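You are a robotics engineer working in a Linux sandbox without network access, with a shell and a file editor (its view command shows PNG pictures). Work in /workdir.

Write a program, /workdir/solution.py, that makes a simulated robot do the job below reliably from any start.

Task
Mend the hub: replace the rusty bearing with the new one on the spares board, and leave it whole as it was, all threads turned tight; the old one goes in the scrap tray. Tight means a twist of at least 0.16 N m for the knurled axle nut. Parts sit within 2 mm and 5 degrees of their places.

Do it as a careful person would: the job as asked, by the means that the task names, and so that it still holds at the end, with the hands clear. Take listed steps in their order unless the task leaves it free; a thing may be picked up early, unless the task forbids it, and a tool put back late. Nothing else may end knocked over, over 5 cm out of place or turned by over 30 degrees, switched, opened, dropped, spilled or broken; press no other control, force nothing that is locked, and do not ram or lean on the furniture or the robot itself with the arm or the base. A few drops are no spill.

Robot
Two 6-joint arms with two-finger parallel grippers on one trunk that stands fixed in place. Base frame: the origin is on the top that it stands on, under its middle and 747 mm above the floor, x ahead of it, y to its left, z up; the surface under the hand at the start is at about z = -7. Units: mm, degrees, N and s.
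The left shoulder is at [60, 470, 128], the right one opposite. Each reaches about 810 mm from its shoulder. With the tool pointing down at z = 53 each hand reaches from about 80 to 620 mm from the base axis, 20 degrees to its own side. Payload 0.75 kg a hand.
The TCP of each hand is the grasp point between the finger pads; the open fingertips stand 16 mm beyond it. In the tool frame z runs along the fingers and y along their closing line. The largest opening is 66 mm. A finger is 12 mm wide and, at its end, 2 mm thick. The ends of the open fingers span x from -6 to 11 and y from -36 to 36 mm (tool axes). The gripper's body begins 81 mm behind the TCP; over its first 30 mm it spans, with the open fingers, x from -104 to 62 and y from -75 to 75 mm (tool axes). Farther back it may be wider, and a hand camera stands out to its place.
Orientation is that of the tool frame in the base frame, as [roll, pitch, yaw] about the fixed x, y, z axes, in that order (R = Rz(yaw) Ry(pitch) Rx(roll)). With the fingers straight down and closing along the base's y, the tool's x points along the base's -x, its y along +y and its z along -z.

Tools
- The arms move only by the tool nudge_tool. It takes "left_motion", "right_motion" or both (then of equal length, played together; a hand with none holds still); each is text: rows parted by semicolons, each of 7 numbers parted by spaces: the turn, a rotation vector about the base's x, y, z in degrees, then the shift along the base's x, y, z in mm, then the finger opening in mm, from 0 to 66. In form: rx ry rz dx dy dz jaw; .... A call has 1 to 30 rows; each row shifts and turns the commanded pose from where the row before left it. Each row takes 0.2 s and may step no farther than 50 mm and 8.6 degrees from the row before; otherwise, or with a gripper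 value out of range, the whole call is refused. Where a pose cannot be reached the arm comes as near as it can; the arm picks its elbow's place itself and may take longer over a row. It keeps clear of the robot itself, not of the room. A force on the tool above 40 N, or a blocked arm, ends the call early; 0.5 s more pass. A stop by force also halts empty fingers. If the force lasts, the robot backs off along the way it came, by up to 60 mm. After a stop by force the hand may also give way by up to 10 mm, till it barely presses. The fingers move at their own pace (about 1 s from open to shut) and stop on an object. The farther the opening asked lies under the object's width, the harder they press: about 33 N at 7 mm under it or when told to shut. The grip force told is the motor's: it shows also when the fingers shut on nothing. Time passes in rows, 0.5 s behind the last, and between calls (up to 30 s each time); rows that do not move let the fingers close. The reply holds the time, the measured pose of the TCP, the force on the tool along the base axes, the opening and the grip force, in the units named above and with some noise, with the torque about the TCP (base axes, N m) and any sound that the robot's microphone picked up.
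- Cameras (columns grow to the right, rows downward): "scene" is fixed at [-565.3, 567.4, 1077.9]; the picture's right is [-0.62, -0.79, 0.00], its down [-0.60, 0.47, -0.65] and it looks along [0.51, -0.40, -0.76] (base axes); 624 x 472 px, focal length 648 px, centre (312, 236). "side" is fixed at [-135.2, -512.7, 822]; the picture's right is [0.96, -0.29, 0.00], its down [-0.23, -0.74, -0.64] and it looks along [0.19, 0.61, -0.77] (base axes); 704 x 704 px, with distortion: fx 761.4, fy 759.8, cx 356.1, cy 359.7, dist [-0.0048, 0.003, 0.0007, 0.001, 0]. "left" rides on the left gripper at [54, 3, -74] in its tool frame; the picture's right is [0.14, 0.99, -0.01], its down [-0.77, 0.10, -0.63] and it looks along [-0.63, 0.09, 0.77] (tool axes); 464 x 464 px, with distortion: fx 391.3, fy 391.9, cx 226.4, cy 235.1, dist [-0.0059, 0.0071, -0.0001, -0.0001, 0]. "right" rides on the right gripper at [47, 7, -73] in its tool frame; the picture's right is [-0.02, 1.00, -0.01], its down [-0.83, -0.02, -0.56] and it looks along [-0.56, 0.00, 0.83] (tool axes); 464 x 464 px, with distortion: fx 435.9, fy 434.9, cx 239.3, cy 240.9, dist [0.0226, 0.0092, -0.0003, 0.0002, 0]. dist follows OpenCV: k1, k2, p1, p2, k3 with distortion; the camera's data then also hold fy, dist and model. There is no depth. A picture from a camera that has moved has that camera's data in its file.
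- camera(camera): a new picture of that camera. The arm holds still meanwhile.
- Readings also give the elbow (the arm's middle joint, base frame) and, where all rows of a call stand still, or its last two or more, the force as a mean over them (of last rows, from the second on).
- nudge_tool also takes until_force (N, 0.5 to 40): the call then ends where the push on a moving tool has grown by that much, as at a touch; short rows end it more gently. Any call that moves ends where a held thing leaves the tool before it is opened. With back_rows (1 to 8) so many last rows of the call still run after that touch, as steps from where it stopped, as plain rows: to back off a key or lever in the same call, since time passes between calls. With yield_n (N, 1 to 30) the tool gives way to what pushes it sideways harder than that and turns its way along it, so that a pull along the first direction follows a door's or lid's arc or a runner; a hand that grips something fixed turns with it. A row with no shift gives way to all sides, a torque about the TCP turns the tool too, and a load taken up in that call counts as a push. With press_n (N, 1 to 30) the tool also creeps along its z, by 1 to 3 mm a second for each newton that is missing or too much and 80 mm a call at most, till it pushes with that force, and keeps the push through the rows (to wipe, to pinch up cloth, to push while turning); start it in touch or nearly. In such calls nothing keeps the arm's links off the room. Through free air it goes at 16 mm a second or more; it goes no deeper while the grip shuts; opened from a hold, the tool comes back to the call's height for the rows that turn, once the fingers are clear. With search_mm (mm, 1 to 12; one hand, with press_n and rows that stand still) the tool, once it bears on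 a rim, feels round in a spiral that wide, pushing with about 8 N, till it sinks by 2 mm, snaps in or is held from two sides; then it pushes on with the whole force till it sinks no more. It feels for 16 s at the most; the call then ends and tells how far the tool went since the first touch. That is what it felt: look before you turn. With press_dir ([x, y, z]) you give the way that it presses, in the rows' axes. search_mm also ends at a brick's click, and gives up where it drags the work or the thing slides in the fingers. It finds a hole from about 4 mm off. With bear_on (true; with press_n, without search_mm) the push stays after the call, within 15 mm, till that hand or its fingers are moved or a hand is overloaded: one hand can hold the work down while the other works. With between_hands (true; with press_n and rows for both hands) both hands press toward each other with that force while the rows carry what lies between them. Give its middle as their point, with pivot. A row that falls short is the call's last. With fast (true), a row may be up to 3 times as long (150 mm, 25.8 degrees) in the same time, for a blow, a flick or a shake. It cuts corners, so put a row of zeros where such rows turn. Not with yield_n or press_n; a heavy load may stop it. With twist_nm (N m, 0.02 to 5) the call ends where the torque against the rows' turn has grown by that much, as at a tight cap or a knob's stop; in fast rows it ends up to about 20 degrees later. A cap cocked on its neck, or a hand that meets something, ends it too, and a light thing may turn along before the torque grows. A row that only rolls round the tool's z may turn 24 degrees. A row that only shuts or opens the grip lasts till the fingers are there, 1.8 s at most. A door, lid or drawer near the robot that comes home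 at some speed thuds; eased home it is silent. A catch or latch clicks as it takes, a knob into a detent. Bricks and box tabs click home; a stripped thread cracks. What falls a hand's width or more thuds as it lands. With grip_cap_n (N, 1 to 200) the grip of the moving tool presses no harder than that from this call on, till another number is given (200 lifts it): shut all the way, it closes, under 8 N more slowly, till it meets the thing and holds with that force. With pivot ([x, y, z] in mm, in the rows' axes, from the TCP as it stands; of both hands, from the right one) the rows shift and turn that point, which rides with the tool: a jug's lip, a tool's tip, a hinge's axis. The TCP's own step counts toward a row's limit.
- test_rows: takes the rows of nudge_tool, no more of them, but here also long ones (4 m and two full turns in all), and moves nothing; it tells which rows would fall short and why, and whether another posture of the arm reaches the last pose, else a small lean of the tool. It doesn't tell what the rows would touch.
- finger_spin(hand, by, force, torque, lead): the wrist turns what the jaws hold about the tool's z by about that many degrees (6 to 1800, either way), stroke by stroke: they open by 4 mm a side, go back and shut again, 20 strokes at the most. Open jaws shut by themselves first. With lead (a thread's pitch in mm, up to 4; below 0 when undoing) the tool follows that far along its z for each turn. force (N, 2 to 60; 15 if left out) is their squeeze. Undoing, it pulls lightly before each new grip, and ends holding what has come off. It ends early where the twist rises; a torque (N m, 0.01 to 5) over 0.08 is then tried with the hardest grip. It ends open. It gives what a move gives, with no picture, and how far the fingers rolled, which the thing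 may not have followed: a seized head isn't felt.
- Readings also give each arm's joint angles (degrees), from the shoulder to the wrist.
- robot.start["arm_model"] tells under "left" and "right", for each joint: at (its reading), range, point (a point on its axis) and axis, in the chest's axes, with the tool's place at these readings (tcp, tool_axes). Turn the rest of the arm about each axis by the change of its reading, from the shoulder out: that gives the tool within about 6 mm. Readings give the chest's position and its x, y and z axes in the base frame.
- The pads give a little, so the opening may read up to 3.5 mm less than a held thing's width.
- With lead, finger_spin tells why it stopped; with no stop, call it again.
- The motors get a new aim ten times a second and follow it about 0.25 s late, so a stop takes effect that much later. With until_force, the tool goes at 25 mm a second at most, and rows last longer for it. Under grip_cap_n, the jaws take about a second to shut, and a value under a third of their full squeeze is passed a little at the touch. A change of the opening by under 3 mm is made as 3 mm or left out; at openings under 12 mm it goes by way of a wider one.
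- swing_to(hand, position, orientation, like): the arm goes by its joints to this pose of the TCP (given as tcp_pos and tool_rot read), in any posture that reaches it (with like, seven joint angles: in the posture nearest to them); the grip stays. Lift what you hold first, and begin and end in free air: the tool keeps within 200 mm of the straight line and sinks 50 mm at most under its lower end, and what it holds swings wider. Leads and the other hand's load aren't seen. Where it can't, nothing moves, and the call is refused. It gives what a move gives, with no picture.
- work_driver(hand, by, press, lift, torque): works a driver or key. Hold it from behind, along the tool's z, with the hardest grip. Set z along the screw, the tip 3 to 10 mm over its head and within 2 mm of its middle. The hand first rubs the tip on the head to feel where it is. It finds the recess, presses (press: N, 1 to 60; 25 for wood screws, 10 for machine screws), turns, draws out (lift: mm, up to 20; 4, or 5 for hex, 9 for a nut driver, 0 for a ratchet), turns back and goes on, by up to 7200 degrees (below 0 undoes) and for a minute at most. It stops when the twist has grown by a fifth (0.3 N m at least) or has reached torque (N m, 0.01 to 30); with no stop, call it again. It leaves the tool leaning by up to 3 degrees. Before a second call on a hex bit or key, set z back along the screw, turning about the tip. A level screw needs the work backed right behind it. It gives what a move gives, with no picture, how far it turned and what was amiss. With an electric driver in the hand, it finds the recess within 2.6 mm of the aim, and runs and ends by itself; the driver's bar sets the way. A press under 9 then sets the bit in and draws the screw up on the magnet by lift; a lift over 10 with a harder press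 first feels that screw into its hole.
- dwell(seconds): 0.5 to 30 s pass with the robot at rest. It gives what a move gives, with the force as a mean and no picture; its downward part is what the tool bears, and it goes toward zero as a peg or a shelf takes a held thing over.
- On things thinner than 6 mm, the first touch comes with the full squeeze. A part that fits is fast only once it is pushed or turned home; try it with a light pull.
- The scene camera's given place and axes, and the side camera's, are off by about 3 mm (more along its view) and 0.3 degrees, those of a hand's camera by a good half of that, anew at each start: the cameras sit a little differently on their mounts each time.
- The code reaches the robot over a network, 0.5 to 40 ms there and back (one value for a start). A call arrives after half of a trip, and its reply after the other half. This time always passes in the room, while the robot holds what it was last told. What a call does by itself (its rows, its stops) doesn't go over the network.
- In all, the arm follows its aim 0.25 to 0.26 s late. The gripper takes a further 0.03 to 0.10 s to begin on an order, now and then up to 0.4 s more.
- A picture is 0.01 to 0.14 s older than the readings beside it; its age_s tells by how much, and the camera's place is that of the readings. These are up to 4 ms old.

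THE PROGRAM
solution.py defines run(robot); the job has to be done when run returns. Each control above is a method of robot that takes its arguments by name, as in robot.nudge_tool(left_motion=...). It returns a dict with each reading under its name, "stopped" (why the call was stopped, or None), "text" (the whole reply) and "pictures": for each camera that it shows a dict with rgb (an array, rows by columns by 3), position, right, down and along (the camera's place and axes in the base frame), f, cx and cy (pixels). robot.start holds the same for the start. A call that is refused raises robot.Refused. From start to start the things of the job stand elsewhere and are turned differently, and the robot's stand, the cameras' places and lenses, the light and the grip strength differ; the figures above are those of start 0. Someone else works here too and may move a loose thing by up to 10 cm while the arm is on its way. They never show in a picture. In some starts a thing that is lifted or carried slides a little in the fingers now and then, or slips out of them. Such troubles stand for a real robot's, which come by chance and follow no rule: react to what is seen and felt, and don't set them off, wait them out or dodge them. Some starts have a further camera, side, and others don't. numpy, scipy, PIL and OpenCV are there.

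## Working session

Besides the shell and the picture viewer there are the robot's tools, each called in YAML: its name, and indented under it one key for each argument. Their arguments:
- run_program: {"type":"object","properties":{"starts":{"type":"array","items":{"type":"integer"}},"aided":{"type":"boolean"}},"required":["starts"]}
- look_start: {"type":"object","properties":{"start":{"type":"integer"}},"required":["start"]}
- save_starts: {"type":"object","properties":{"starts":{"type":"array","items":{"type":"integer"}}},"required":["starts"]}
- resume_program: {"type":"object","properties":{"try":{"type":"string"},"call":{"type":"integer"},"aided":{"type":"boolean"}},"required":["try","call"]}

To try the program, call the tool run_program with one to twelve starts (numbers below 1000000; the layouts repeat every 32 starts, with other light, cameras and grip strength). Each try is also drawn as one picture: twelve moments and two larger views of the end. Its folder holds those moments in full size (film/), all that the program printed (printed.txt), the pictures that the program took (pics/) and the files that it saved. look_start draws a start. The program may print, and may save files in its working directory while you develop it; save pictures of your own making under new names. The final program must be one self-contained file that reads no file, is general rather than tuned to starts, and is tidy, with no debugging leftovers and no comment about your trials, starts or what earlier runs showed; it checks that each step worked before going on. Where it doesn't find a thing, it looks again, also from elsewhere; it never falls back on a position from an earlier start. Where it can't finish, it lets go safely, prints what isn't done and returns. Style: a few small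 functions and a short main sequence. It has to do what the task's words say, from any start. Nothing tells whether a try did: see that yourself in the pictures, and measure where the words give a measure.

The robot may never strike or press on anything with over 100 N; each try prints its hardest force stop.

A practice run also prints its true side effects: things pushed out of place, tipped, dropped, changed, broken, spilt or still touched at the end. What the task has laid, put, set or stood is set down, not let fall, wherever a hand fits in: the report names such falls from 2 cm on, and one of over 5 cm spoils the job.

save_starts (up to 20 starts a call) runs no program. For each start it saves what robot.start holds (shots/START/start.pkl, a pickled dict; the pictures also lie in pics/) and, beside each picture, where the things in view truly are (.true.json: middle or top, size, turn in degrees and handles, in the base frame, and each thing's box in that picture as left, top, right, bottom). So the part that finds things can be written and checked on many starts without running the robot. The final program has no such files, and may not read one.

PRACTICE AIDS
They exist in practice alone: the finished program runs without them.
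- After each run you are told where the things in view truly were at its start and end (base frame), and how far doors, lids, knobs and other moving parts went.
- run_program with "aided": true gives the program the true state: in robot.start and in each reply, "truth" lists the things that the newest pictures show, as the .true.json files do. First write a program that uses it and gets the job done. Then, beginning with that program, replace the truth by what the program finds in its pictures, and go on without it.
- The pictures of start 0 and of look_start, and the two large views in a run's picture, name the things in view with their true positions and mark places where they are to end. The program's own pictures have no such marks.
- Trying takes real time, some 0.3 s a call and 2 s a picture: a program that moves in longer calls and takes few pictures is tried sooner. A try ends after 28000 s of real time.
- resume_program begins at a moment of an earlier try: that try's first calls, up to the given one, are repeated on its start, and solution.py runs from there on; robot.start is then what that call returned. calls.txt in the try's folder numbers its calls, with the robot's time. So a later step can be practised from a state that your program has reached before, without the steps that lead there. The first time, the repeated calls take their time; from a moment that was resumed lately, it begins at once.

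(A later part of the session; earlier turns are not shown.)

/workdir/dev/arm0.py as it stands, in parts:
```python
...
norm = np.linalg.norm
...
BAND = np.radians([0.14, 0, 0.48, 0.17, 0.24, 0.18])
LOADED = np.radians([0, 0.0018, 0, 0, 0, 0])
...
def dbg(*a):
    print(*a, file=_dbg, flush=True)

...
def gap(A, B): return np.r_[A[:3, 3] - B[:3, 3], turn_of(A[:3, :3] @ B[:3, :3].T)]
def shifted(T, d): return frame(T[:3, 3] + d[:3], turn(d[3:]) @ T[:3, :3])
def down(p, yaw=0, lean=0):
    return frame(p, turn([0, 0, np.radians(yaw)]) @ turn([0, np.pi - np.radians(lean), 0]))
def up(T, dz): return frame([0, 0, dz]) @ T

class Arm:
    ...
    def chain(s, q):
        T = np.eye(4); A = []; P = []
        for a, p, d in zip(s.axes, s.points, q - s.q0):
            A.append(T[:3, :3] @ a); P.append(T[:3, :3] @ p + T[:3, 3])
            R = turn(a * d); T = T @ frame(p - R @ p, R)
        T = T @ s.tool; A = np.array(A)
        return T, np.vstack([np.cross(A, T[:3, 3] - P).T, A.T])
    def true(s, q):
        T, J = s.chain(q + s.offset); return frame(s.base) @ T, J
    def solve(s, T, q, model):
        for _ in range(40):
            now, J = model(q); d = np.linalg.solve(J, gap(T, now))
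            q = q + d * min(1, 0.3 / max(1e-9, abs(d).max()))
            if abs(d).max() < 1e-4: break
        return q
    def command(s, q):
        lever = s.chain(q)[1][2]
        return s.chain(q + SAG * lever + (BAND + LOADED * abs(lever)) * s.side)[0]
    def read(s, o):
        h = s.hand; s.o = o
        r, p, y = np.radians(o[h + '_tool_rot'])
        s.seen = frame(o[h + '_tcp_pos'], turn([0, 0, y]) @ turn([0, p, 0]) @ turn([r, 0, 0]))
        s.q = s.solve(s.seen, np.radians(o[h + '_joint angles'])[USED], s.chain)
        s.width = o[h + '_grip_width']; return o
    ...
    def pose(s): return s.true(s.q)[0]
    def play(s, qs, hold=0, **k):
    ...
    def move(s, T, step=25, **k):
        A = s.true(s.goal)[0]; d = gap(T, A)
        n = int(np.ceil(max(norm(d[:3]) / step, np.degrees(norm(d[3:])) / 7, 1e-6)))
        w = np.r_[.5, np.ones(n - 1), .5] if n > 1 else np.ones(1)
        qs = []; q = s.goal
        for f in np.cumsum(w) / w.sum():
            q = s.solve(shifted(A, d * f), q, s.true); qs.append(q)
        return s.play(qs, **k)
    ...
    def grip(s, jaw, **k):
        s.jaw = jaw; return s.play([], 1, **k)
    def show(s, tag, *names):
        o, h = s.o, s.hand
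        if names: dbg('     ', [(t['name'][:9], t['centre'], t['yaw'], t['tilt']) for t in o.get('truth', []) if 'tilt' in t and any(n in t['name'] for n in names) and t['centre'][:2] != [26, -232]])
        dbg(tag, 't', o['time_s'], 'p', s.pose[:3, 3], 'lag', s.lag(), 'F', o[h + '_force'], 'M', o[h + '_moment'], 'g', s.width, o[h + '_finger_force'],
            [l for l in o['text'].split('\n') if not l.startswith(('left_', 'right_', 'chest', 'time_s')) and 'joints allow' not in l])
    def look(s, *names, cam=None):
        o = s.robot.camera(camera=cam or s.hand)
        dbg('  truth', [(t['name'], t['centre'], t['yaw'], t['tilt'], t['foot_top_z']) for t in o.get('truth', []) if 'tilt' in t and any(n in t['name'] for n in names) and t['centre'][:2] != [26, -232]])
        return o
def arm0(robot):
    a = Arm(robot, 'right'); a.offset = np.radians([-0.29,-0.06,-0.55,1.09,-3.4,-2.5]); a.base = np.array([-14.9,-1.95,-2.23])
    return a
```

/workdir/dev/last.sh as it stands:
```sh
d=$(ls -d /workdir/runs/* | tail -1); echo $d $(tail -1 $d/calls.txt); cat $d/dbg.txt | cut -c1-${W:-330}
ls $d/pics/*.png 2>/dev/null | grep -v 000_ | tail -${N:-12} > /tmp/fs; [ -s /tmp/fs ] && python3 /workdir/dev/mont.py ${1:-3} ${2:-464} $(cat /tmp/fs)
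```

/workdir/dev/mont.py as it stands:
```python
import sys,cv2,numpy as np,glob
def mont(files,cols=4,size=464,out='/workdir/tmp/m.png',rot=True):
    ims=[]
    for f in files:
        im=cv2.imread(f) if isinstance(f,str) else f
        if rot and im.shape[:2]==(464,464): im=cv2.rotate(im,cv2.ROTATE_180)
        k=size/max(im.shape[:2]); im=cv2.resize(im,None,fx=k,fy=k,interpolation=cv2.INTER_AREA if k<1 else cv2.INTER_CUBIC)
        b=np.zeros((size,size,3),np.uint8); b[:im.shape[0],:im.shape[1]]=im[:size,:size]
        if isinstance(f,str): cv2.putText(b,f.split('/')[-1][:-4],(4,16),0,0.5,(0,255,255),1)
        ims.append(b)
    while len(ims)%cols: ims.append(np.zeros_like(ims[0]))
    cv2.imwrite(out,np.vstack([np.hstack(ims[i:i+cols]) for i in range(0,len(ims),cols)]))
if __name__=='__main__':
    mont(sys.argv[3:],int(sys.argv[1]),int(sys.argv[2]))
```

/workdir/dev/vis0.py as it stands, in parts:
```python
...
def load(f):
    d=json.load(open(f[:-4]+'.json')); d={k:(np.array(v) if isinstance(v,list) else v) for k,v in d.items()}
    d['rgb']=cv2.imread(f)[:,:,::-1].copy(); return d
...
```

```bash
cd /workdir; cat > dev/e17.py <<'EOF'
def run(robot):
    a = Arm(robot, 'right'); rng = np.random.default_rng(0)
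    def go(qs):
        rows = []
        for q in qs:
            aim = a.chain(q)[0]; d = gap(aim, a.aim); a.aim = aim
            rows.append(' '.join('%.4f' % v for v in (*np.degrees(d[3:]), *d[:3], a.jaw)))
        a.read(robot.nudge_tool(right_motion=';'.join(rows)))
    for P in ([150, -20, 260], [170, -240, 120]):
        a.move(down([*P[:2], 260])); a.move(down(P)); q0 = a.solve(a.aim, a.q, a.chain); J = a.chain(q0)[1]
        band = BAND + LOADED * abs(J[2])
        pats = dict(none=[0], a=[2.5, -2.2, 1.9, -1.6, 1.3, -1, .7, 0], b=[4, -3.5, 3, -2.6, 2.2, -1.9, 1.6, -1.3, 1, -.7, 0], c=[2, 2, -1.7, -1.7, 1.4, 1.4, -1.2, -1.2, 1, 1, -.8, -.8, 0], d=[3, 2, 1, 0, -1], e=[3, 3, 0, -.5, -1])
        for k, pat in pats.items():
            E = []
            for i in range(12):
                q = q0 + np.linalg.solve(J, np.r_[rng.uniform(-2, 2, 3), 0, 0, 0])
                go([q + band * f * [1, 1, -1, 1, 1, 1] for f in pat]); E.append(np.r_[gap(a.seen, a.chain(q)[0])[:3], np.degrees(a.q - q)])
            dbg(k, 'mean', np.mean(E, 0), 'sd', np.std(E, 0))
EOF
cat dev/arm0.py dev/e17.py > solution.py
```

```text
(no output)
```

run_program:
  starts: [0,1,2]
  aided: true

```text
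start 0: the program ran to its end; ended at 292 s after 148 calls; force stops 0; side effects: none; picture: runs/020_start0/film.png
truly, at the start (base frame, mm): axle stand middle [124.0, -10.0, 66.0], turned -114.0 degrees; bearing middle [26.0, -232.0, 6.0], turned -92.0 degrees; hub shell middle [124.0, -10.0, 78.0], turned -114.0 degrees; bearing middle [124.0, -10.0, 110.0], turned -114.0 degrees; dust cap middle [124.0, -10.0, 122.0], turned -114.0 degrees; knurled axle nut middle [124.0, -10.0, 138.0], turned 176.0 degrees; scrap tray top [31.0, 247.0, -4.0], turned 138.0 degrees; hub leaflet middle [358.0, -44.0, 125.0], turned -74.0 degrees; orange t-shirt middle [358.0, 458.0, 25.0], its own corners (two of the hem, then the upper outer ends) [[348.0, 544.0, -6.0], [362.0, 466.0, -6.0], [257.0, 415.0, -6.0], [435.0, 511.0, -6.0]], the middle of its top edge [325.0, 370.0, -5.0], 21% lying open; scrap tray middle [31.0, 247.0, 3.0], turned -42.0 degrees; spares board middle [49.0, -253.0, -3.0], turned -74.0 degrees
truly, at the end (base frame, mm): axle stand middle [124.0, -10.0, 66.0], turned -114.0 degrees; bearing middle [26.0, -232.0, 6.0], turned -92.0 degrees; hub shell middle [124.0, -10.0, 78.0], turned -114.0 degrees; bearing middle [124.0, -10.0, 110.0], turned -114.0 degrees; dust cap middle [124.0, -10.0, 122.0], turned -114.0 degrees; knurled axle nut middle [124.0, -10.0, 138.0], turned 176.0 degrees; scrap tray top [31.0, 247.0, -4.0], turned 138.0 degrees; spares board middle [49.0, -253.0, -3.0], turned -74.0 degrees; hub leaflet middle [358.0, -44.0, 125.0], turned -74.0 degrees; orange t-shirt middle [358.0, 458.0, 25.0], its own corners (two of the hem, then the upper outer ends) [[348.0, 544.0, -6.0], [362.0, 466.0, -6.0],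 [257.0, 415.0, -6.0], [435.0, 511.0, -6.0]], the middle of its top edge [325.0, 370.0, -5.0], 21% lying open; scrap tray middle [31.0, 247.0, 3.0], turned -42.0 degrees

start 1: the program crashed; ended at 0 s after 1 calls; force stops 0; side effects: none; picture: runs/020_start1/film.png
truly, at the start (base frame, mm): axle stand middle [188.0, 82.0, 68.0], turned -145.0 degrees; hub shell middle [188.0, 82.0, 79.0], turned -145.0 degrees; bearing middle [67.0, -260.0, 9.0], turned 52.0 degrees; dust cap middle [188.0, 82.0, 122.0], turned -145.0 degrees; knurled axle nut middle [188.0, 82.0, 136.0], turned 67.0 degrees; rusty bearing middle [188.0, 82.0, 111.0], turned -145.0 degrees; scrap tray top [180.0, 251.0, 0.0], turned 84.0 degrees; hub leaflet middle [397.0, -95.0, 129.0], turned -89.0 degrees; scrap tray middle [180.0, 251.0, 7.0], turned -96.0 degrees; orange t-shirt middle [525.0, 384.0, 29.0], its own corners (two of the hem, then the upper outer ends) [[532.0, 470.0, -2.0], [531.0, 391.0, -2.0], [417.0, 363.0, -3.0], [611.0, 421.0, -3.0]], the middle of its top edge [475.0, 304.0, -2.0], 21% lying open; spares board middle [37.0, -245.0, 1.0], turned -66.0 degrees
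truly, at the end (base frame, mm): axle stand middle [188.0, 82.0, 68.0], turned -145.0 degrees; hub shell middle [188.0, 82.0, 79.0], turned -145.0 degrees; bearing middle [67.0, -260.0, 9.0], turned 52.0 degrees; dust cap middle [188.0, 82.0, 122.0], turned -145.0 degrees; knurled axle nut middle [188.0, 82.0, 136.0], turned 67.0 degrees; rusty bearing middle [188.0, 82.0, 111.0], turned -145.0 degrees; scrap tray top [180.0, 251.0, 0.0], turned 84.0 degrees; hub leaflet middle [397.0, -95.0, 129.0], turned -89.0 degrees; scrap tray middle [180.0, 251.0, 7.0], turned -96.0 degrees; orange t-shirt middle [525.0, 384.0, 29.0], its own corners (two of the hem, then the upper outer ends) [[532.0, 470.0, -2.0], [531.0, 391.0, -2.0], [417.0, 363.0, -3.0], [611.0, 421.0, -3.0]], the middle of its top edge [475.0, 304.0, -2.0], 21% lying open; spares board middle [37.0, -245.0, 1.0], turned -66.0 degrees
Traceback (most recent call last):
  File "solution.py", line 124, in run
    a.move(down([*P[:2], 260])); a.move(down(P)); q0 = a.solve(a.aim, a.q, a.chain); J = a.chain(q0)[1]
    ~~~~~~^^^^^^^^^^^^^^^^^^^^^
  File "solution.py", line 91, in move
    return s.play(qs, **k)
           ~~~~~~^^^^^^^^^
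  File "solution.py", line 76, in play
    o = s.read(s.robot.nudge_tool(**{s.hand + '_motion': ';'.join(rows[i:i + 30])}, **k))
               ~~~~~~~~~~~~~~~~~~^^^^^^^^^^^^^^^^^^^^^^^^^^^^^^^^^^^^^^^^^^^^^^^^^^^^^^^
Refused: 66.1 is not a number from 0 to 66

start 2: the program ran to its end; ended at 295 s after 148 calls; force stops 0; side effects: none; picture: runs/020_start2/film.png
truly, at the start (base frame, mm): axle stand middle [181.0, -166.0, 67.0], turned -102.0 degrees; bearing middle [181.0, -310.0, 11.0], turned 158.0 degrees; hub shell middle [181.0, -166.0, 78.0], turned -102.0 degrees; bearing middle [181.0, -166.0, 109.0], turned -102.0 degrees; dust cap middle [181.0, -166.0, 120.0], turned -102.0 degrees; knurled axle nut middle [181.0, -166.0, 132.0], turned -102.0 degrees; scrap tray top [88.0, 135.0, 2.0], turned 100.0 degrees; orange t-shirt middle [295.0, 445.0, 30.0], its own corners (two of the hem, then the upper outer ends) [[259.0, 523.0, 0.0], [297.0, 454.0, 0.0], [212.0, 373.0, -1.0], [352.0, 519.0, -1.0]], the middle of its top edge [291.0, 351.0, 0.0], 21% lying open; spares board middle [217.0, -305.0, 2.0], turned -55.0 degrees
truly, at the end (base frame, mm): axle stand middle [181.0, -166.0, 67.0], turned -102.0 degrees; bearing middle [181.0, -310.0, 11.0], turned 158.0 degrees; hub shell middle [181.0, -166.0, 78.0], turned -102.0 degrees; bearing middle [181.0, -166.0, 109.0], turned -102.0 degrees; dust cap middle [181.0, -166.0, 120.0], turned -102.0 degrees; knurled axle nut middle [181.0, -166.0, 132.0], turned -102.0 degrees; scrap tray top [88.0, 135.0, 2.0], turned 100.0 degrees; spares board middle [217.0, -305.0, 2.0], turned -55.0 degrees; orange t-shirt middle [295.0, 445.0, 30.0], its own corners (two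 of the hem, then the upper outer ends) [[259.0, 523.0, 0.0], [297.0, 454.0, 0.0], [212.0, 373.0, -1.0], [352.0, 519.0, -1.0]], the middle of its top edge [291.0, 351.0, 0.0], 21% lying open; hub leaflet middle [435.0, 2.0, 131.0], turned -88.0 degrees; scrap tray middle [88.0, 135.0, 9.0], turned -80.0 degrees
```

```bash
cd /workdir; for d in runs/020*; do echo $d; cat $d/dbg.txt; done
```

```text
runs/020_start0
none mean [-0.31  1.11 -7.64  0.05  0.82  0.21  0.05  0.1  -0.01] sd [1.17 1.04 1.9  0.16 0.25 0.46 0.03 0.21 0.15]
a mean [  0.61   1.83 -12.56  -0.05   1.26   0.47   0.06  -0.04   0.  ] sd [0.38 0.44 1.39 0.05 0.12 0.16 0.07 0.17 0.08]
b mean [  1.12   1.78 -12.42  -0.11   1.17   0.6    0.04  -0.19   0.03] sd [0.24 0.55 1.12 0.03 0.07 0.17 0.08 0.17 0.07]
c mean [  0.95   1.58 -13.18  -0.09   1.15   0.77   0.02  -0.25   0.05] sd [0.41 0.56 0.76 0.05 0.11 0.18 0.05 0.11 0.06]
d mean [  1.14   2.11 -12.76  -0.13   1.26   0.52   0.1   -0.18  -0.1 ] sd [0.3  0.46 0.52 0.05 0.14 0.18 0.09 0.13 0.06]
e mean [  1.17   2.25 -13.24  -0.15   1.28   0.59   0.16  -0.26  -0.17] sd [0.4  0.41 0.35 0.05 0.1  0.18 0.08 0.13 0.09]
none mean [-0.07 -0.08 -5.    0.    0.93  0.18  0.01 -0.3   0.08] sd [0.93 0.97 1.37 0.18 0.29 0.2  0.03 0.2  0.19]
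a mean [-0.74 -0.17 -6.01  0.12  1.07  0.25  0.02 -0.33  0.04] sd [0.25 0.42 0.28 0.1  0.08 0.07 0.08 0.09 0.16]
b mean [-0.3   0.1  -6.17  0.05  1.21  0.16  0.03 -0.31  0.04] sd [0.45 0.3  0.33 0.11 0.06 0.1  0.07 0.12 0.2 ]
c mean [-0.62 -0.7  -6.35  0.03  1.05  0.35  0.04 -0.36 -0.01] sd [0.35 0.42 0.27 0.09 0.08 0.09 0.06 0.11 0.14]
d mean [-0.54 -1.74 -6.77 -0.03  0.85  0.63 -0.04 -0.53 -0.04] sd [0.38 0.53 0.29 0.08 0.13 0.16 0.07 0.12 0.14]
e mean [-0.88 -2.17 -6.56  0.03  0.74  0.68 -0.09 -0.45  0.09] sd [0.42 0.31 0.43 0.1  0.1  0.12 0.08 0.15 0.22]
runs/020_start1
runs/020_start2
none mean [-0.58  0.44 -9.51  0.08  0.62  0.89  0.01 -0.22  0.28] sd [1.07 1.05 2.3  0.15 0.27 0.44 0.03 0.2  0.14]
a mean [  0.41   1.3  -11.73  -0.09   1.03   0.69   0.18  -0.14  -0.13] sd [0.52 1.11 2.04 0.08 0.23 0.41 0.06 0.24 0.16]
b mean [  0.83   0.68 -12.23  -0.18   0.72   1.27   0.22  -0.54  -0.14] sd [0.6  0.44 1.37 0.08 0.18 0.38 0.05 0.29 0.07]
c mean [  0.17   1.15 -13.01  -0.05   0.77   1.35   0.14  -0.68   0.02] sd [0.71 0.76 1.14 0.07 0.24 0.24 0.09 0.13 0.16]
d mean [  0.4    0.66 -13.39  -0.1    0.7    1.53   0.17  -0.7   -0.05] sd [0.37 0.61 0.98 0.07 0.18 0.22 0.08 0.12 0.11]
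e mean [  0.28   0.86 -12.62  -0.06   0.8    1.23   0.1   -0.5   -0.03] sd [0.51 0.79 0.64 0.07 0.24 0.32 0.05 0.17 0.09]
none mean [-1.08 -0.16 -4.22  0.16  0.64  0.28  0.06 -0.3   0.32] sd [0.77 1.06 1.38 0.19 0.25 0.22 0.02 0.22 0.19]
a mean [-1.12 -0.63 -6.39  0.08  0.93  0.46  0.12 -0.48  0.13] sd [0.32 0.54 0.51 0.12 0.1  0.12 0.07 0.12 0.18]
b mean [-1.32 -0.97 -6.73  0.07  0.93  0.54  0.14 -0.49  0.05] sd [0.4  1.05 0.54 0.15 0.21 0.21 0.08 0.12 0.22]
c mean [-0.64 -1.74 -6.97 -0.07  0.93  0.59  0.04 -0.46 -0.06] sd [0.57 0.71 0.46 0.14 0.11 0.13 0.07 0.12 0.18]
d mean [-1.41 -2.94 -7.14  0.06  0.61  0.92 -0.09 -0.57  0.14] sd [0.4  0.39 0.53 0.11 0.12 0.13 0.13 0.14 0.17]
e mean [-1.84 -3.51 -7.16  0.11  0.52  1.01 -0.11 -0.5   0.32] sd [0.49 0.5  0.52 0.14 0.12 0.17 0.11 0.17 0.13]
```

```bash
cd /workdir; python3 - <<'EOF'
import pickle
st=pickle.load(open('shots/0/start.pkl','rb'))
for h in('left','right'):
    print({k:v for k,v in st['arm_model'][h].items()})
EOF
cat > dev/util1.py <<'EOF'
def steer(a, T, gain=.6, step=25, zgain=0):
    G = a.true(a.goal)[0]; e = gap(a.pose, G) * [gain, gain, zgain, gain, gain, gain]
    a.goal = a.solve(shifted(G, e), a.goal, a.true); a.aim = a.command(a.goal)
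    a.move(T, step); return gap(a.pose, T)[:3]
def settle(a, T, tol=.5, step=25):
    a.move(T, step); e = gap(a.pose, T)[:3]; E = [e]
    for i in range(6):
        if norm(e[:2]) < tol and abs(e[2]) < 1.5: break
        g = 1 if norm(e) > 3 else .5
        e = steer(a, T, g, zgain=g); E.append(e)
    dbg('  settle', *np.round(E, 1))
def tb(a, n): return [(t['centre'], t['yaw'], t['tilt']) for t in a.o.get('truth', []) if n in t['name'] and 'tilt' in t and t['centre'][:2] != [26, -232] and 'rusty' not in t['name']]
def roll(a, to, dz=0, per=24, **k):
    q0 = a.goal; q1 = a.solve(up(a.true(q0)[0], dz), q0, a.true); q1[5] = np.radians(to)
    n = int(np.ceil(abs(to - np.degrees(q0[5])) / per))
    return a.play([q0 + (q1 - q0) * (i + 1) / n for i in range(n)], fast=per > 8, **k)
EOF
cat > dev/e18.py <<'EOF'
def run(robot):
    a = arm0(robot); Z = -7.3; S = .989; H = np.array([117, -12.]); a.jaw = 16
    roll(a, -150); a.look('nut')
    R = a.pose[:3, :3]; yaw = np.degrees(np.arctan2(-R[1, 0], -R[0, 0]))
    P = lambda z: down([*H, Z + 148 * S + 2 + 16 + z], yaw)
    settle(a, P(5), .6, 6)
    for z in np.arange(3, -6, -1.5):
        e = steer(a, P(z)); dbg(z, e, a.o['right_force'], tb(a, 'nut'))
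        if e[2] > 3: break
    a.look('nut')
    for to in (-100, -50, 0, 50, 100, 150):
        roll(a, to, -.3); a.show('roll %d' % to, 'nut', 'stand')
    a.look('nut')
    for i in range(3):
        a.move(up(a.true(a.goal)[0], 2.5)); a.show('pull', 'nut', 'stand')
EOF
cat dev/arm0.py dev/util1.py dev/e18.py > solution.py
```

```text
{'at': [48.94, -4.04, 0.0, 78.27, -0.03, 106.68, 48.78], 'range': [[-175.0, 175.0], [-104.0, 70.0], [0.0, 0.0], [2.0, 178.0], [-175.0, 175.0], [-105.0, 126.0], [-175.0, 175.0]], 'point': [[60.0, 470.0, -48.0], [60.0, 470.0, 0.0], [60.0, 470.0, 0.0], [85.1, 441.2, 303.5], [211.5, 296.0, 357.8], [274.7, 223.4, 385.0], [273.7, 224.7, 280.3]], 'axis': [[0.0, 0.0, -1.0], [0.7541, 0.6568, 0.0], [0.0, 0.0, 0.0], [0.7541, 0.6568, 0.0], [-0.6321, 0.7257, -0.2718], [0.754, 0.6569, 0.0005], [0.01, -0.0123, 0.9999]], 'slides': [False, False, False, False, False, False, False], 'tcp': [272.8, 225.9, 185.3], 'tool_axes': [[-1.0, 0.0018, 0.0092], [0.0019, 0.9999, 0.0122], [-0.0092, 0.0123, -0.9999]]}
{'at': [61.53, 26.28, 0.0, 44.75, 0.04, 110.0, 61.24], 'range': [[-175.0, 175.0], [-104.0, 70.0], [0.0, 0.0], [2.0, 178.0], [-175.0, 175.0], [-105.0, 126.0], [-175.0, 175.0]], 'point': [[60.0, -470.0, -48.0], [60.0, -470.0, 0.0], [60.0, -470.0, 0.0], [148.8, -306.3, 242.7], [238.9, -140.0, 307.7], [284.0, -56.9, 340.2], [283.0, -58.5, 235.5]], 'axis': [[0.0, 0.0, 1.0], [-0.8791, 0.4767, 0.0], [0.0, 0.0, 0.0], [-0.8791, 0.4767, 0.0], [0.4508, 0.8313, 0.3251], [-0.8792, 0.4765, 0.0007], [-0.0092, -0.0155, -0.9998]], 'slides': [False, False, False, False, False, False, False], 'tcp': [282.2, -60.0, 140.5], 'tool_axes': [[-1.0, -0.0045, 0.0085], [-0.0047, 0.9999, -0.0155], [-0.0084, -0.0155, -0.9998]]}
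```

resume_program:
  try: "019_start0"
  call: 372
  aided: true

```text
start 0: the program ran to its end; ended at 492 s after 24 calls; force stops 0; side effects: hub nut is still touched; picture: runs/021_start0/film.png
truly, at the start (base frame, mm): axle stand middle [124.0, -10.0, 66.0], turned -114.0 degrees; bearing middle [26.0, -232.0, 6.0], turned -92.0 degrees; hub shell middle [124.0, -10.0, 78.0], turned -114.0 degrees; bearing middle [124.0, -10.0, 110.0], turned -114.0 degrees; dust cap middle [124.0, -10.0, 122.0], turned -114.0 degrees; knurled axle nut middle [124.0, -10.0, 138.0], turned 176.0 degrees; scrap tray top [31.0, 247.0, -4.0], turned 138.0 degrees; hub leaflet middle [358.0, -44.0, 125.0], turned -74.0 degrees; orange t-shirt middle [358.0, 458.0, 25.0], its own corners (two of the hem, then the upper outer ends) [[348.0, 544.0, -6.0], [362.0, 466.0, -6.0], [257.0, 415.0, -6.0], [435.0, 511.0, -6.0]], the middle of its top edge [325.0, 370.0, -5.0], 21% lying open; scrap tray middle [31.0, 247.0, 3.0], turned -42.0 degrees; spares board middle [49.0, -253.0, -3.0], turned -74.0 degrees
truly, at the end (base frame, mm): axle stand middle [116.0, -13.0, 66.0], turned -106.0 degrees; bearing middle [26.0, -232.0, 6.0], turned -92.0 degrees; hub shell middle [116.0, -13.0, 78.0], turned -126.0 degrees; bearing middle [116.0, -13.0, 111.0], turned -102.0 degrees; dust cap middle [116.0, -13.0, 122.0], turned -33.0 degrees; knurled axle nut middle [116.0, -13.0, 143.0], turned -101.0 degrees; rusty bearing middle [116.0, -12.0, 45.0], turned -105.0 degrees; scrap tray top [31.0, 247.0, -4.0], turned 138.0 degrees; hub leaflet middle [358.0, -44.0, 125.0], turned -74.0 degrees; spares board middle [49.0, -253.0, -3.0], turned -74.0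 degrees; scrap tray middle [31.0, 247.0, 3.0], turned -42.0 degrees; orange t-shirt middle [358.0, 458.0, 25.0], its own corners (two of the hem, then the upper outer ends) [[348.0, 544.0, -6.0], [362.0, 466.0, -6.0], [257.0, 415.0, -6.0], [435.0, 511.0, -6.0]], the middle of its top edge [325.0, 370.0, -5.0], 21% lying open
```

```bash
cd /workdir; N=14 W=250 bash dev/last.sh 3 464
```

```text
/workdir/runs/021_start0 396 491.6 s nudge_tool
  truth [('knurled axle nut', [116.0, -17.0, 183.0], -150.0, 1, [176.0, 189.0])]
  settle [ 0.4 -2.4  4.4] [-1.2  0.3 -0.6] [-0.8 -0.3 -0.6] [-0.8  0.2 -0.7] [-0.5  0.  -0.4]
3.0 [ 0.06 -0.16  1.35] [1.6, 11.1, 1.5] [([116.0, -13.0, 150.0], -150.0, 0)]
1.5 [ 0.26 -0.15  1.75] [0.3, 6.5, 2.0] [([116.0, -13.0, 149.0], -150.0, 0)]
0.0 [ 0.16 -0.04  2.47] [-0.1, 1.7, 4.5] [([116.0, -13.0, 148.0], -150.0, 0)]
-1.5 [0.5  0.19 0.21] [-1.4, -1.1, 2.8] [([117.0, -12.0, 145.0], -163.0, 0)]
-3.0 [0.51 0.1  1.65] [1.3, 10.8, 10.8] [([117.0, -12.0, 145.0], -162.0, 0)]
-4.5 [0.49 0.1  3.15] [1.2, 2.1, 5.9] [([117.0, -12.0, 145.0], -162.0, 0)]
  truth [('knurled axle nut', [117.0, -12.0, 145.0], -162.0, 0, [139.0, 150.0])]
      [('axle stan', [117.0, -12.0, 66.0], -107.0, 0), ('knurled a', [117.0, -12.0, 144.0], 148.0, 0)]
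roll -100 t 482.0 p [117.35 -11.9  155.43] lag [ 0.36  0.03  3.16  0.11 -0.25  0.26] F [0.6, 2.7, 6.8] M [-0.16, 0.15, 0.03] g 24.3 27.9 []
      [('axle stan', [117.0, -12.0, 66.0], -107.0, 0), ('knurled a', [117.0, -12.0, 144.0], 98.0, 0)]
roll -50 t 483.5 p [117.35 -11.8  155.12] lag [ 0.31  0.09  3.14  0.04 -0.28  0.22] F [-1.1, -5.4, 3.6] M [0.29, -0.25, 0.07] g 24.3 27.7 []
      [('axle stan', [117.0, -12.0, 66.0], -107.0, 0), ('knurled a', [117.0, -12.0, 144.0], 49.0, 0)]
roll 0 t 484.8 p [117.44 -11.8  154.9 ] lag [ 0.34  0.09  3.23 -0.01 -0.32  0.53] F [1.2, 0.7, 7.8] M [-0.32, -0.22, 0.01] g 24.3 28.1 []
      [('axle stan', [117.0, -12.0, 66.0], -107.0, 0), ('knurled a', [117.0, -12.0, 144.0], -1.0, 0)]
roll 50 t 486.1 p [117.47 -11.79 154.6 ] lag [ 0.33  0.15  3.23 -0.   -0.09  0.33] F [0.5, 1.1, 8.8] M [-0.41, -0.27, 0.07] g 24.3 28.5 []
      [('axle stan', [117.0, -12.0, 66.0], -107.0, 0), ('knurled a', [117.0, -12.0, 143.0], -51.0, 0)]
roll 100 t 487.5 p [117.59 -12.18 154.21] lag [ 0.46 -0.18  3.14  0.03 -0.01  0.31] F [0.4, 4.4, 10.2] M [-0.22, 0.05, 0.02] g 24.3 28.3 []
      [('axle stan', [117.0, -12.0, 66.0], -107.0, 0), ('knurled a', [117.0, -12.0, 143.0], -101.0, 0)]
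roll 150 t 488.8 p [117.59 -12.28 153.91] lag [ 0.52 -0.24  3.14  0.05 -0.04  0.34] F [0.4, 6.4, 11.5] M [-0.18, 0.14, 0.0] g 24.3 28.5 []
  truth [('knurled axle nut', [117.0, -12.0, 143.0], -101.0, 0, [137.0, 149.0])]
      [('axle stan', [117.0, -12.0, 66.0], -107.0, 0), ('knurled a', [117.0, -12.0, 143.0], -102.0, 0)]
pull t 489.8 p [117.49 -12.18 153.91] lag [ 0.42 -0.14  0.64  0.05 -0.01 -0.06] F [-2.1, -14.1, -8.2] M [0.36, -0.06, 0.07] g 24.3 27.7 []
      [('axle stan', [117.0, -12.0, 66.0], -107.0, 0), ('knurled a', [117.0, -12.0, 143.0], -102.0, 0)]
pull t 490.7 p [117.48 -12.1  153.98] lag [ 0.41 -0.06 -1.79 -0.49 -0.   -0.06] F [-2.2, -11.9, -12.8] M [0.15, -0.11, 0.03] g 24.3 28.2 []
      [('axle stan', [116.0, -13.0, 66.0], -106.0, 0), ('knurled a', [116.0, -13.0, 143.0], -101.0, 0)]
pull t 491.6 p [116.34 -12.71 154.69] lag [-0.73 -0.67 -3.58 -0.84  0.08  0.03] F [-1.7, -16.0, -17.7] M [0.22, -0.27, 0.03] g 24.3 28.3 []
```

```bash
cd /workdir; cat > dev/e19.py <<'EOF'
def run(robot):
    a = arm0(robot); Z = -7.3; S = .989; H = np.array([117, -12.]); z = 148 * S - 1.7
    for i in range(9):
        a.grip(36); roll(a, -165)
        R = a.pose[:3, :3]; yaw = np.degrees(np.arctan2(-R[1, 0], -R[0, 0]))
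        settle(a, down([*H, Z + z + 2 + 16], yaw), .7, 6)
        a.grip(22.5); o = roll(a, 165, -1.8, twist_nm=.2); z = max(z - 1.83, 137 * S)
        a.show('stroke %d q %.0f' % (i, np.degrees(a.q[5])), 'nut', 'stand')
        if o['stopped']: break
    for jaw in (22.5, 20, 16):
        a.grip(36); roll(a, -60)
        R = a.pose[:3, :3]; yaw = np.degrees(np.arctan2(-R[1, 0], -R[0, 0]))
        settle(a, down([*H, Z + 137 * S + 2 + 16], yaw), .7, 6); a.grip(jaw)
        for to in (-58, -56, -54, -51, -47, -42, -35):
            roll(a, to, per=1); dbg(jaw, to, np.degrees(a.q[5]).round(1), a.o['right_moment'], a.o['right_finger_force'], tb(a, 'nut'), tb(a, 'stand'), [l for l in a.o['text'].split('\n') if not l.startswith(('left_', 'right_', 'chest', 'time_s'))])
EOF
cat dev/arm0.py dev/util1.py dev/e19.py > solution.py
```

```text
(no output)
```

resume_program:
  try: "021_start0"
  call: 393
  aided: true

```text
start 0: the program ran to its end; ended at 633 s after 100 calls; force stops 0; side effects: hub nut is still touched; picture: runs/022_start0/film.png
truly, at the start (base frame, mm): axle stand middle [124.0, -10.0, 66.0], turned -114.0 degrees; bearing middle [26.0, -232.0, 6.0], turned -92.0 degrees; hub shell middle [124.0, -10.0, 78.0], turned -114.0 degrees; bearing middle [124.0, -10.0, 110.0], turned -114.0 degrees; dust cap middle [124.0, -10.0, 122.0], turned -114.0 degrees; knurled axle nut middle [124.0, -10.0, 138.0], turned 176.0 degrees; scrap tray top [31.0, 247.0, -4.0], turned 138.0 degrees; hub leaflet middle [358.0, -44.0, 125.0], turned -74.0 degrees; orange t-shirt middle [358.0, 458.0, 25.0], its own corners (two of the hem, then the upper outer ends) [[348.0, 544.0, -6.0], [362.0, 466.0, -6.0], [257.0, 415.0, -6.0], [435.0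, 511.0, -6.0]], the middle of its top edge [325.0, 370.0, -5.0], 21% lying open; scrap tray middle [31.0, 247.0, 3.0], turned -42.0 degrees; spares board middle [49.0, -253.0, -3.0], turned -74.0 degrees
truly, at the end (base frame, mm): axle stand middle [130.0, -11.0, 73.0], turned -97.0 degrees; bearing middle [26.0, -232.0, 6.0], turned -92.0 degrees; hub shell middle [128.0, -12.0, 84.0], turned -113.0 degrees; bearing middle [124.0, -13.0, 117.0], turned -89.0 degrees; dust cap middle [122.0, -13.0, 128.0], turned 20.0 degrees; knurled axle nut middle [121.0, -13.0, 141.0], turned -65.0 degrees; scrap tray top [31.0, 247.0, -4.0], turned 138.0 degrees; hub leaflet middle [358.0, -44.0, 125.0], turned -74.0 degrees; spares board middle [49.0, -253.0, -3.0], turned -74.0 degrees; scrap tray middle [31.0, 247.0, 3.0], turned -42.0 degrees; orange t-shirt middle [358.0, 458.0, 25.0], its own corners (two of the hem, then the upper outer ends) [[348.0, 544.0, -6.0], [362.0, 466.0, -6.0], [257.0, 415.0, -6.0], [435.0, 511.0, -6.0]], the middle of its top edge [325.0, 370.0, -5.0], 21% lying open
```

```bash
cd /workdir; N=14 W=250 bash dev/last.sh 3 464
```

```text
/workdir/runs/022_start0 493 632.6 s nudge_tool
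  settle [-0.8 -0.6 -5.8] [ 0.6 -1.3 -5. ] [-0.2  0.3  1.8] [0.2 1.2 1.1] [-0.4 -0.2 -1.2]
      [('axle stan', [117.0, -12.0, 66.0], -107.0, 0), ('knurled a', [117.0, -12.0, 141.0], -71.0, 0)]
stroke 0 q 165 t 505.1 p [117.5  -12.17 153.02] lag [ 0.46 -0.15 -0.56  0.06  0.03  0.07] F [2.1, 10.4, 4.7] M [-0.24, 0.04, 0.05] g 25.6 12.9 []
  settle [-0.  -1.1 -2.7] [0.1 1.1 2.1] [-0.2  0.7  0.7] [-0.3  0.4  0.3]
      [('axle stan', [117.0, -12.0, 66.0], -107.0, 0), ('knurled a', [117.0, -12.0, 140.0], -41.0, 0)]
stroke 1 q 164 t 518.0 p [117.69 -12.06 151.62] lag [ 0.65 -0.04 -0.13  0.07 -0.1   0.57] F [-0.4, -7.4, 4.0] M [0.31, -0.2, 0.07] g 25.0 9.3 []
  settle [-0.6 -0.5 -4.6] [-0.  -0.2  3. ] [0.7 0.1 0.2]
      [('axle stan', [117.0, -12.0, 66.0], -107.0, 0), ('knurled a', [117.0, -12.0, 138.0], -9.0, 0)]
stroke 2 q 165 t 531.5 p [117.4  -10.95 149.92] lag [0.36 1.07 0.   0.06 0.02 0.16] F [0.9, 6.5, 10.8] M [-0.19, 0.1, 0.05] g 25.0 9.1 []
  settle [ 1.2 -0.2 -5.3] [-0.5  0.1  3.6] [-0.2  0.2  0.7]
      [('axle stan', [117.0, -12.0, 66.0], -107.0, 0), ('knurled a', [117.0, -12.0, 137.0], 27.0, 0)]
stroke 3 q 164 t 543.3 p [117.52 -11.43 147.34] lag [ 0.48  0.59 -0.74 -0.26  0.16  0.55] F [1.8, 10.4, 10.8] M [-0.22, 0.09, 0.05] g 25.0 10.7 []
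  settle [-1.2  1.5 -5.6] [ 0.6 -2.1  6. ] [0.9 1.  1.3] [ 1. -0. -0.] [-1.4 -0.8 -0.8] [-1.3  0.4 -0.1] [ 0.8  1.8 -0.5]
      [('axle stan', [117.0, -12.0, 66.0], -107.0, 0), ('knurled a', [117.0, -12.0, 135.0], 61.0, 0)]
stroke 4 q 165 t 558.8 p [117.45 -10.01 145.81] lag [ 0.42  2.01 -0.44  0.02  0.4   0.23] F [1.5, 10.3, 10.7] M [-0.16, 0.25, -0.01] g 25.0 11.5 []
  settle [ 0.5  1.2 -6.8] [-0.2 -0.5  6.5] [0.  0.3 1. ]
STOPPED stopped in row 13 (right hand): the held thing left the tool; the commanded pose is now the measured one
      [('axle stan', [117.0, -12.0, 66.0], -107.0, 0), ('knurled a', [117.0, -12.0, 135.0], -71.0, 0)]
stroke 5 q 98 t 570.9 p [103.19 -10.66 142.72] lag [0. 0. 0. 0. 0. 0.] F [-0.3, -3.1, -0.4] M [0.02, 0.01, 0.02] g 21.8 0.2 ['stopped in row 13 (right hand): the held thing left the tool; the commanded pose is now the measured one']
  settle [14.7 -5.5  0.8] [13.3 -0.8  2.3] [4.7 0.6 4.3] [3.9 0.9 4.6] [3.5 0.4 4.6] [ 3.  -0.8  4.5] [ 2.9 -0.5  4.5]
22.5 -58 -57.6 [0.8, -0.03, -0.33] 0.1 [([113.0, 15.0, 144.0], -56.0, 10)] [([122.0, 6.0, 76.0], -92.0, 10)] ["right joints allow a turn about the tool's z of: [230.0, -110.0]"]
22.5 -56 -56.2 [0.48, -0.12, -0.19] 0.2 [([113.0, 15.0, 144.0], -56.0, 10)] [([122.0, 6.0, 76.0], -92.0, 11)] ["right joints allow a turn about the tool's z of: [230.0, -110.0]"]
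22.5 -54 -54.6 [0.48, -0.19, -0.13] 0.1 [([112.0, 16.0, 144.0], -56.0, 11)] [([121.0, 7.0, 77.0], -92.0, 11)] ["right joints allow a turn about the tool's z of: [230.0, -120.0]"]
22.5 -51 -51.6 [0.6, -0.03, -0.14] 0.2 [([110.0, 16.0, 144.0], -57.0, 11)] [([120.0, 7.0, 77.0], -93.0, 11)] ["right joints allow a turn about the tool's z of: [220.0, -120.0]"]
22.5 -47 -47.9 [0.74, -0.28, -0.11] 0.0 [([105.0, 16.0, 145.0], -58.0, 13)] [([116.0, 7.0, 78.0], -94.0, 13)] ["right joints allow a turn about the tool's z of: [220.0, -120.0]"]
22.5 -42 -43.0 [0.33, -0.28, -0.13] 0.1 [([103.0, 16.0, 145.0], -59.0, 13)] [([115.0, 6.0, 78.0], -95.0, 13)] ["right joints allow a turn about the tool's z of: [210.0, -130.0]"]
22.5 -35 -35.7 [0.38, -0.15, -0.17] 0.0 [([104.0, 15.0, 144.0], -61.0, 12)] [([115.0, 5.0, 77.0], -97.0, 12)] ["right joints allow a turn about the tool's z of: [210.0, -130.0]"]
  settle [-10.3   0.6  -0.2] [-8.1  1.3 -0.5] [ 8.  -2.5 -4.6] [ 2.2  0.5 -2.9] [-13.5   2.3  -2.5] [-8.6  3.7 -2.1] [-4.5  3.1 -2.6]
20 -58 -58.6 [0.37, -0.32, 0.12] 14.7 [([106.0, -4.0, 142.0], -44.0, 9)] [([115.0, 2.0, 74.0], -76.0, 9)] ["right joints allow a turn about the tool's z of: [230.0, -110.0]"]
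20 -56 -56.6 [0.38, -0.3, 0.11] 15.0 [([107.0, -5.0, 142.0], -46.0, 9)] [([116.0, 1.0, 74.0], -78.0, 9)] ["right joints allow a turn about the tool's z of: [230.0, -120.0]"]
20 -54 -54.6 [0.4, -0.31, 0.15] 15.2 [([108.0, -5.0, 142.0], -48.0, 9)] [([118.0, 1.0, 74.0], -80.0, 9)] ["right joints allow a turn about the tool's z of: [220.0, -120.0]"]
20 -51 -51.7 [-0.05, 0.03, 0.12] 15.0 [([109.0, -5.0, 141.0], -51.0, 10)] [([120.0, 0.0, 74.0], -83.0, 10)] ["right joints allow a turn about the tool's z of: [220.0, -120.0]"]
20 -47 -47.9 [-0.2, -0.22, 0.19] 14.5 [([111.0, -4.0, 141.0], -55.0, 10)] [([122.0, -1.0, 73.0], -87.0, 10)] ["right joints allow a turn about the tool's z of: [220.0, -120.0]"]
20 -42 -42.8 [-0.19, -0.15, 0.15] 14.5 [([114.0, -4.0, 141.0], -60.0, 10)] [([126.0, -3.0, 73.0], -92.0, 10)] ["right joints allow a turn about the tool's z of: [210.0, -130.0]"]
20 -35 -36.3 [-0.2, -0.08, 0.19] 14.5 [([117.0, -4.0, 140.0], -67.0, 11)] [([129.0, -5.0, 73.0], -98.0, 11)] ["right joints allow a turn about the tool's z of: [210.0, -140.0]"]
  settle [ 8.3 -5.7 -4.7] [-3.1  1.4  2.2] [-1.2  3.1 -0.6] [-0.   0.8 -1. ] [-0.7 -0.6 -0.6] [-0.8 -0.4 -0.6] [-0.7  0.8 -1. ]
16 -58 -58.4 [0.27, -0.28, 0.08] 32.1 [([116.0, -12.0, 142.0], -50.0, 8)] [([122.0, -5.0, 74.0], -83.0, 8)] ["right joints allow a turn about the tool's z of: [230.0, -110.0]"]
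16 -56 -57.0 [0.13, -0.37, 0.14] 31.9 [([116.0, -12.0, 142.0], -52.0, 8)] [([123.0, -5.0, 74.0], -84.0, 8)] ["right joints allow a turn about the tool's z of: [230.0, -120.0]"]
16 -54 -55.1 [0.15, -0.36, 0.19] 31.3 [([116.0, -12.0, 142.0], -53.0, 8)] [([123.0, -6.0, 74.0], -85.0, 8)] ["right joints allow a turn about the tool's z of: [220.0, -120.0]"]
16 -51 -51.9 [0.44, -0.38, 0.2] 31.9 [([116.0, -11.0, 141.0], -56.0, 8)] [([125.0, -6.0, 74.0], -88.0, 8)] ["right joints allow a turn about the tool's z of: [220.0, -120.0]"]
16 -47 -47.9 [0.4, -0.25, 0.2] 31.4 [([117.0, -12.0, 141.0], -59.0, 8)] [([126.0, -8.0, 74.0], -91.0, 8)] ["right joints allow a turn about the tool's z of: [220.0, -120.0]"]
16 -42 -42.9 [-0.12, 0.09, 0.17] 31.5 [([118.0, -12.0, 141.0], -63.0, 9)] [([128.0, -9.0, 73.0], -95.0, 9)] ["right joints allow a turn about the tool's z of: [210.0, -130.0]"]
16 -35 -36.2 [0.42, -0.2, 0.15] 29.8 [([121.0, -13.0, 141.0], -65.0, 8)] [([130.0, -11.0, 73.0], -97.0, 8)] ["right joints allow a turn about the tool's z of: [210.0, -140.0]"]
```

```bash
cd /workdir; awk '$2>560 && $2<575' runs/022_start0/calls.txt | cut -c1-150
cat > dev/e20.py <<'EOF'
def run(robot):
    a = arm0(robot); a.grip(16); a.look('nut')
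    def tell(tag): dbg(tag, 't', a.o['time_s'], 'q', np.degrees(a.q[5]).round(1), 'lag', np.degrees(a.goal[5] - a.q[5]).round(2), a.pose[:3, 3], a.o['right_moment'][2], a.o['right_finger_force'], tb(a, 'nut'), tb(a, 'stand'), [l for l in a.o['text'].split('\n') if not l.startswith(('left', 'right', 'chest', 'time_s'))])
    tell('start')
    roll(a, 160, -.4, per=8, twist_nm=.06); tell('first')
    for i in range(14):
        roll(a, np.degrees(a.goal[5]) + 2, per=1, hold=3); tell('step')
EOF
cat dev/arm0.py dev/util1.py dev/e20.py > solution.py
```

```text
437 563.2 s nudge_tool
438 564.2 s nudge_tool
439 565.1 s nudge_tool
440 566.0 s nudge_tool
441 567.0 s nudge_tool
442 570.9 s nudge_tool
443 571.9 s nudge_tool
444 574.1 s nudge_tool
```

resume_program:
  try: "022_start0"
  call: 440
  aided: true

```text
start 0: the program ran to its end; ended at 599 s after 17 calls; force stops 0; side effects: hub nut is still touched; picture: runs/023_start0/film.png
truly, at the start (base frame, mm): axle stand middle [124.0, -10.0, 66.0], turned -114.0 degrees; bearing middle [26.0, -232.0, 6.0], turned -92.0 degrees; hub shell middle [124.0, -10.0, 78.0], turned -114.0 degrees; bearing middle [124.0, -10.0, 110.0], turned -114.0 degrees; dust cap middle [124.0, -10.0, 122.0], turned -114.0 degrees; knurled axle nut middle [124.0, -10.0, 138.0], turned 176.0 degrees; scrap tray top [31.0, 247.0, -4.0], turned 138.0 degrees; hub leaflet middle [358.0, -44.0, 125.0], turned -74.0 degrees; orange t-shirt middle [358.0, 458.0, 25.0], its own corners (two of the hem, then the upper outer ends) [[348.0, 544.0, -6.0], [362.0, 466.0, -6.0], [257.0, 415.0, -6.0], [435.0, 511.0, -6.0]], the middle of its top edge [325.0, 370.0, -5.0], 21% lying open; scrap tray middle [31.0,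 247.0, 3.0], turned -42.0 degrees; spares board middle [49.0, -253.0, -3.0], turned -74.0 degrees
truly, at the end (base frame, mm): axle stand middle [117.0, -12.0, 66.0], turned -107.0 degrees; bearing middle [26.0, -232.0, 6.0], turned -92.0 degrees; hub shell middle [117.0, -12.0, 78.0], turned -127.0 degrees; bearing middle [117.0, -12.0, 110.0], turned -103.0 degrees; dust cap middle [117.0, -12.0, 122.0], turned -33.0 degrees; knurled axle nut middle [117.0, -12.0, 135.0], turned -75.0 degrees; scrap tray top [31.0, 247.0, -4.0], turned 138.0 degrees; hub leaflet middle [358.0, -44.0, 125.0], turned -74.0 degrees; spares board middle [49.0, -253.0, -3.0], turned -74.0 degrees; scrap tray middle [31.0, 247.0, 3.0], turned -42.0 degrees; orange t-shirt middle [358.0, 458.0, 25.0], its own corners (two of the hem, then the upper outer ends) [[348.0, 544.0, -6.0], [362.0, 466.0, -6.0], [257.0, 415.0, -6.0], [435.0, 511.0, -6.0]], the middle of its top edge [325.0, 370.0, -5.0], 21% lying open
```

```bash
cd /workdir; N=14 W=250 bash dev/last.sh 3 464
```

```text
/workdir/runs/023_start0 457 598.8 s nudge_tool
  truth [('knurled axle nut', [117.0, -12.0, 135.0], 62.0, 0, [129.0, 141.0])]
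start t 567.0 q -164.9 lag 0.04 [117.95 -11.41 146.78] -0.08 29.4 [([117.0, -12.0, 135.0], 62.0, 0)] [([117.0, -12.0, 66.0], -107.0, 0)] []
STOPPED stopped in row 17 (right hand): the torque grew by the amount asked; the commanded pose is now the measured one
first t 574.5 q -44.0 lag 0.0 [118.13 -12.78 145.93] -0.1 28.0 [([117.0, -12.0, 135.0], -55.0, 0)] [([117.0, -12.0, 66.0], -107.0, 0)] ['stopped in row 17 (right hand): the torque grew by the amount asked; the commanded pose is now the measured one']
step t 576.2 q -43.2 lag 1.18 [118.02 -12.78 146.05] 0.13 28.7 [([117.0, -12.0, 135.0], -55.0, 0)] [([117.0, -12.0, 66.0], -107.0, 0)] []
step t 578.0 q -41.5 lag 1.46 [118.02 -12.78 146.04] 0.17 28.3 [([117.0, -12.0, 135.0], -57.0, 0)] [([117.0, -12.0, 66.0], -107.0, 0)] []
step t 579.7 q -39.4 lag 1.39 [118.02 -12.78 146.06] 0.17 27.8 [([117.0, -12.0, 135.0], -58.0, 0)] [([117.0, -12.0, 66.0], -107.0, 0)] []
step t 581.4 q -37.6 lag 1.58 [118.02 -12.78 146.05] 0.19 28.5 [([117.0, -12.0, 135.0], -60.0, 0)] [([117.0, -12.0, 66.0], -107.0, 0)] []
step t 583.1 q -35.8 lag 1.76 [118.02 -12.78 146.04] 0.19 28.2 [([117.0, -12.0, 135.0], -62.0, 0)] [([117.0, -12.0, 66.0], -107.0, 0)] []
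step t 584.9 q -33.8 lag 1.78 [117.92 -12.78 146.05] 0.23 28.5 [([117.0, -12.0, 135.0], -63.0, 0)] [([117.0, -12.0, 66.0], -107.0, 0)] []
step t 586.6 q -32.0 lag 1.96 [117.91 -12.78 146.04] 0.27 28.2 [([117.0, -12.0, 135.0], -64.0, 0)] [([117.0, -12.0, 66.0], -107.0, 0)] []
step t 588.4 q -30.0 lag 1.99 [117.92 -12.88 146.05] 0.26 28.4 [([117.0, -12.0, 135.0], -66.0, 0)] [([117.0, -12.0, 66.0], -107.0, 0)] []
step t 590.1 q -28.2 lag 2.18 [117.92 -12.88 146.04] 0.27 28.2 [([117.0, -12.0, 135.0], -67.0, 0)] [([117.0, -12.0, 66.0], -107.0, 0)] []
step t 591.8 q -26.1 lag 2.08 [117.92 -12.88 145.92] 0.28 27.9 [([117.0, -12.0, 135.0], -69.0, 0)] [([117.0, -12.0, 66.0], -107.0, 0)] []
step t 593.6 q -24.2 lag 2.2 [117.92 -12.88 146.03] 0.31 28.5 [([117.0, -12.0, 135.0], -70.0, 0)] [([117.0, -12.0, 66.0], -107.0, 0)] []
step t 595.3 q -22.7 lag 2.61 [117.92 -12.98 146.04] 0.34 29.2 [([117.0, -12.0, 135.0], -71.0, 0)] [([117.0, -12.0, 66.0], -107.0, 0)] []
step t 597.0 q -20.6 lag 2.51 [117.92 -12.98 146.03] 0.37 28.2 [([117.0, -12.0, 135.0], -73.0, 0)] [([117.0, -12.0, 66.0], -107.0, 0)] []
step t 598.8 q -18.9 lag 2.82 [117.92 -12.98 146.03] 0.35 28.6 [([117.0, -12.0, 135.0], -75.0, 0)] [([117.0, -12.0, 66.0], -107.0, 0)] []
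```

```bash
cd /workdir; cat > tmp/lay.py <<'EOF'
import json,glob,cv2,numpy as np
ims=[]
def things(i):
    T={}
    for f in sorted(glob.glob(f'shots/{i}/pics/*.true.json')):
        for t in json.load(open(f))['things']:
            if 'centre' in t: T[(t['name'],tuple(t['centre']))]=t
    return list(T.values())
if __name__=='__main__':
  k=.29
  P=lambda p:(int(160-p[1]*k),int(175-p[0]*k))
  for i in range(32):
    im=np.full((215,320,3),255,np.uint8); cv2.rectangle(im,(0,0),(319,214),(0,0,0))
    for y in(-470,470): cv2.circle(im,P((60,y)),int(70*k),(80,80,80),-1)
    cv2.circle(im,P((0,0)),int(52*k),(80,80,80),-1)
    for t in sorted(things(i),key=lambda t:t['centre'][2]):
        col={'axle stand':(120,120,120),'bearing':(255,0,0),'hub shell':(0,0,255),'scrap tray':(0,220,220),'hub leaflet':(200,255,200),'spares board':(60,120,180)}.get(t['name'])
        if 'corners' in t: cv2.fillPoly(im,[np.array([P(c) for c in t['corners']])],(0,140,255))
        elif col:
            b=cv2.boxPoints((t['centre'][:2],t['size'][:2],t['yaw'])); cv2.fillPoly(im,[np.array([P(c) for c in b])],col)
        elif t['name'] not in('dust cap','knurled axle nut','rusty bearing'): print(i,t)
    cv2.putText(im,str(i),(3,14),0,.5,(0,0,0)); ims.append(im)
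  ims+=[ims[0]*0]*3
  cv2.imwrite('tmp/m.png',np.vstack([np.hstack(ims[i:i+5]) for i in range(0,35,5)]))
EOF
python3 tmp/lay.py
```

```text
(no output)
```

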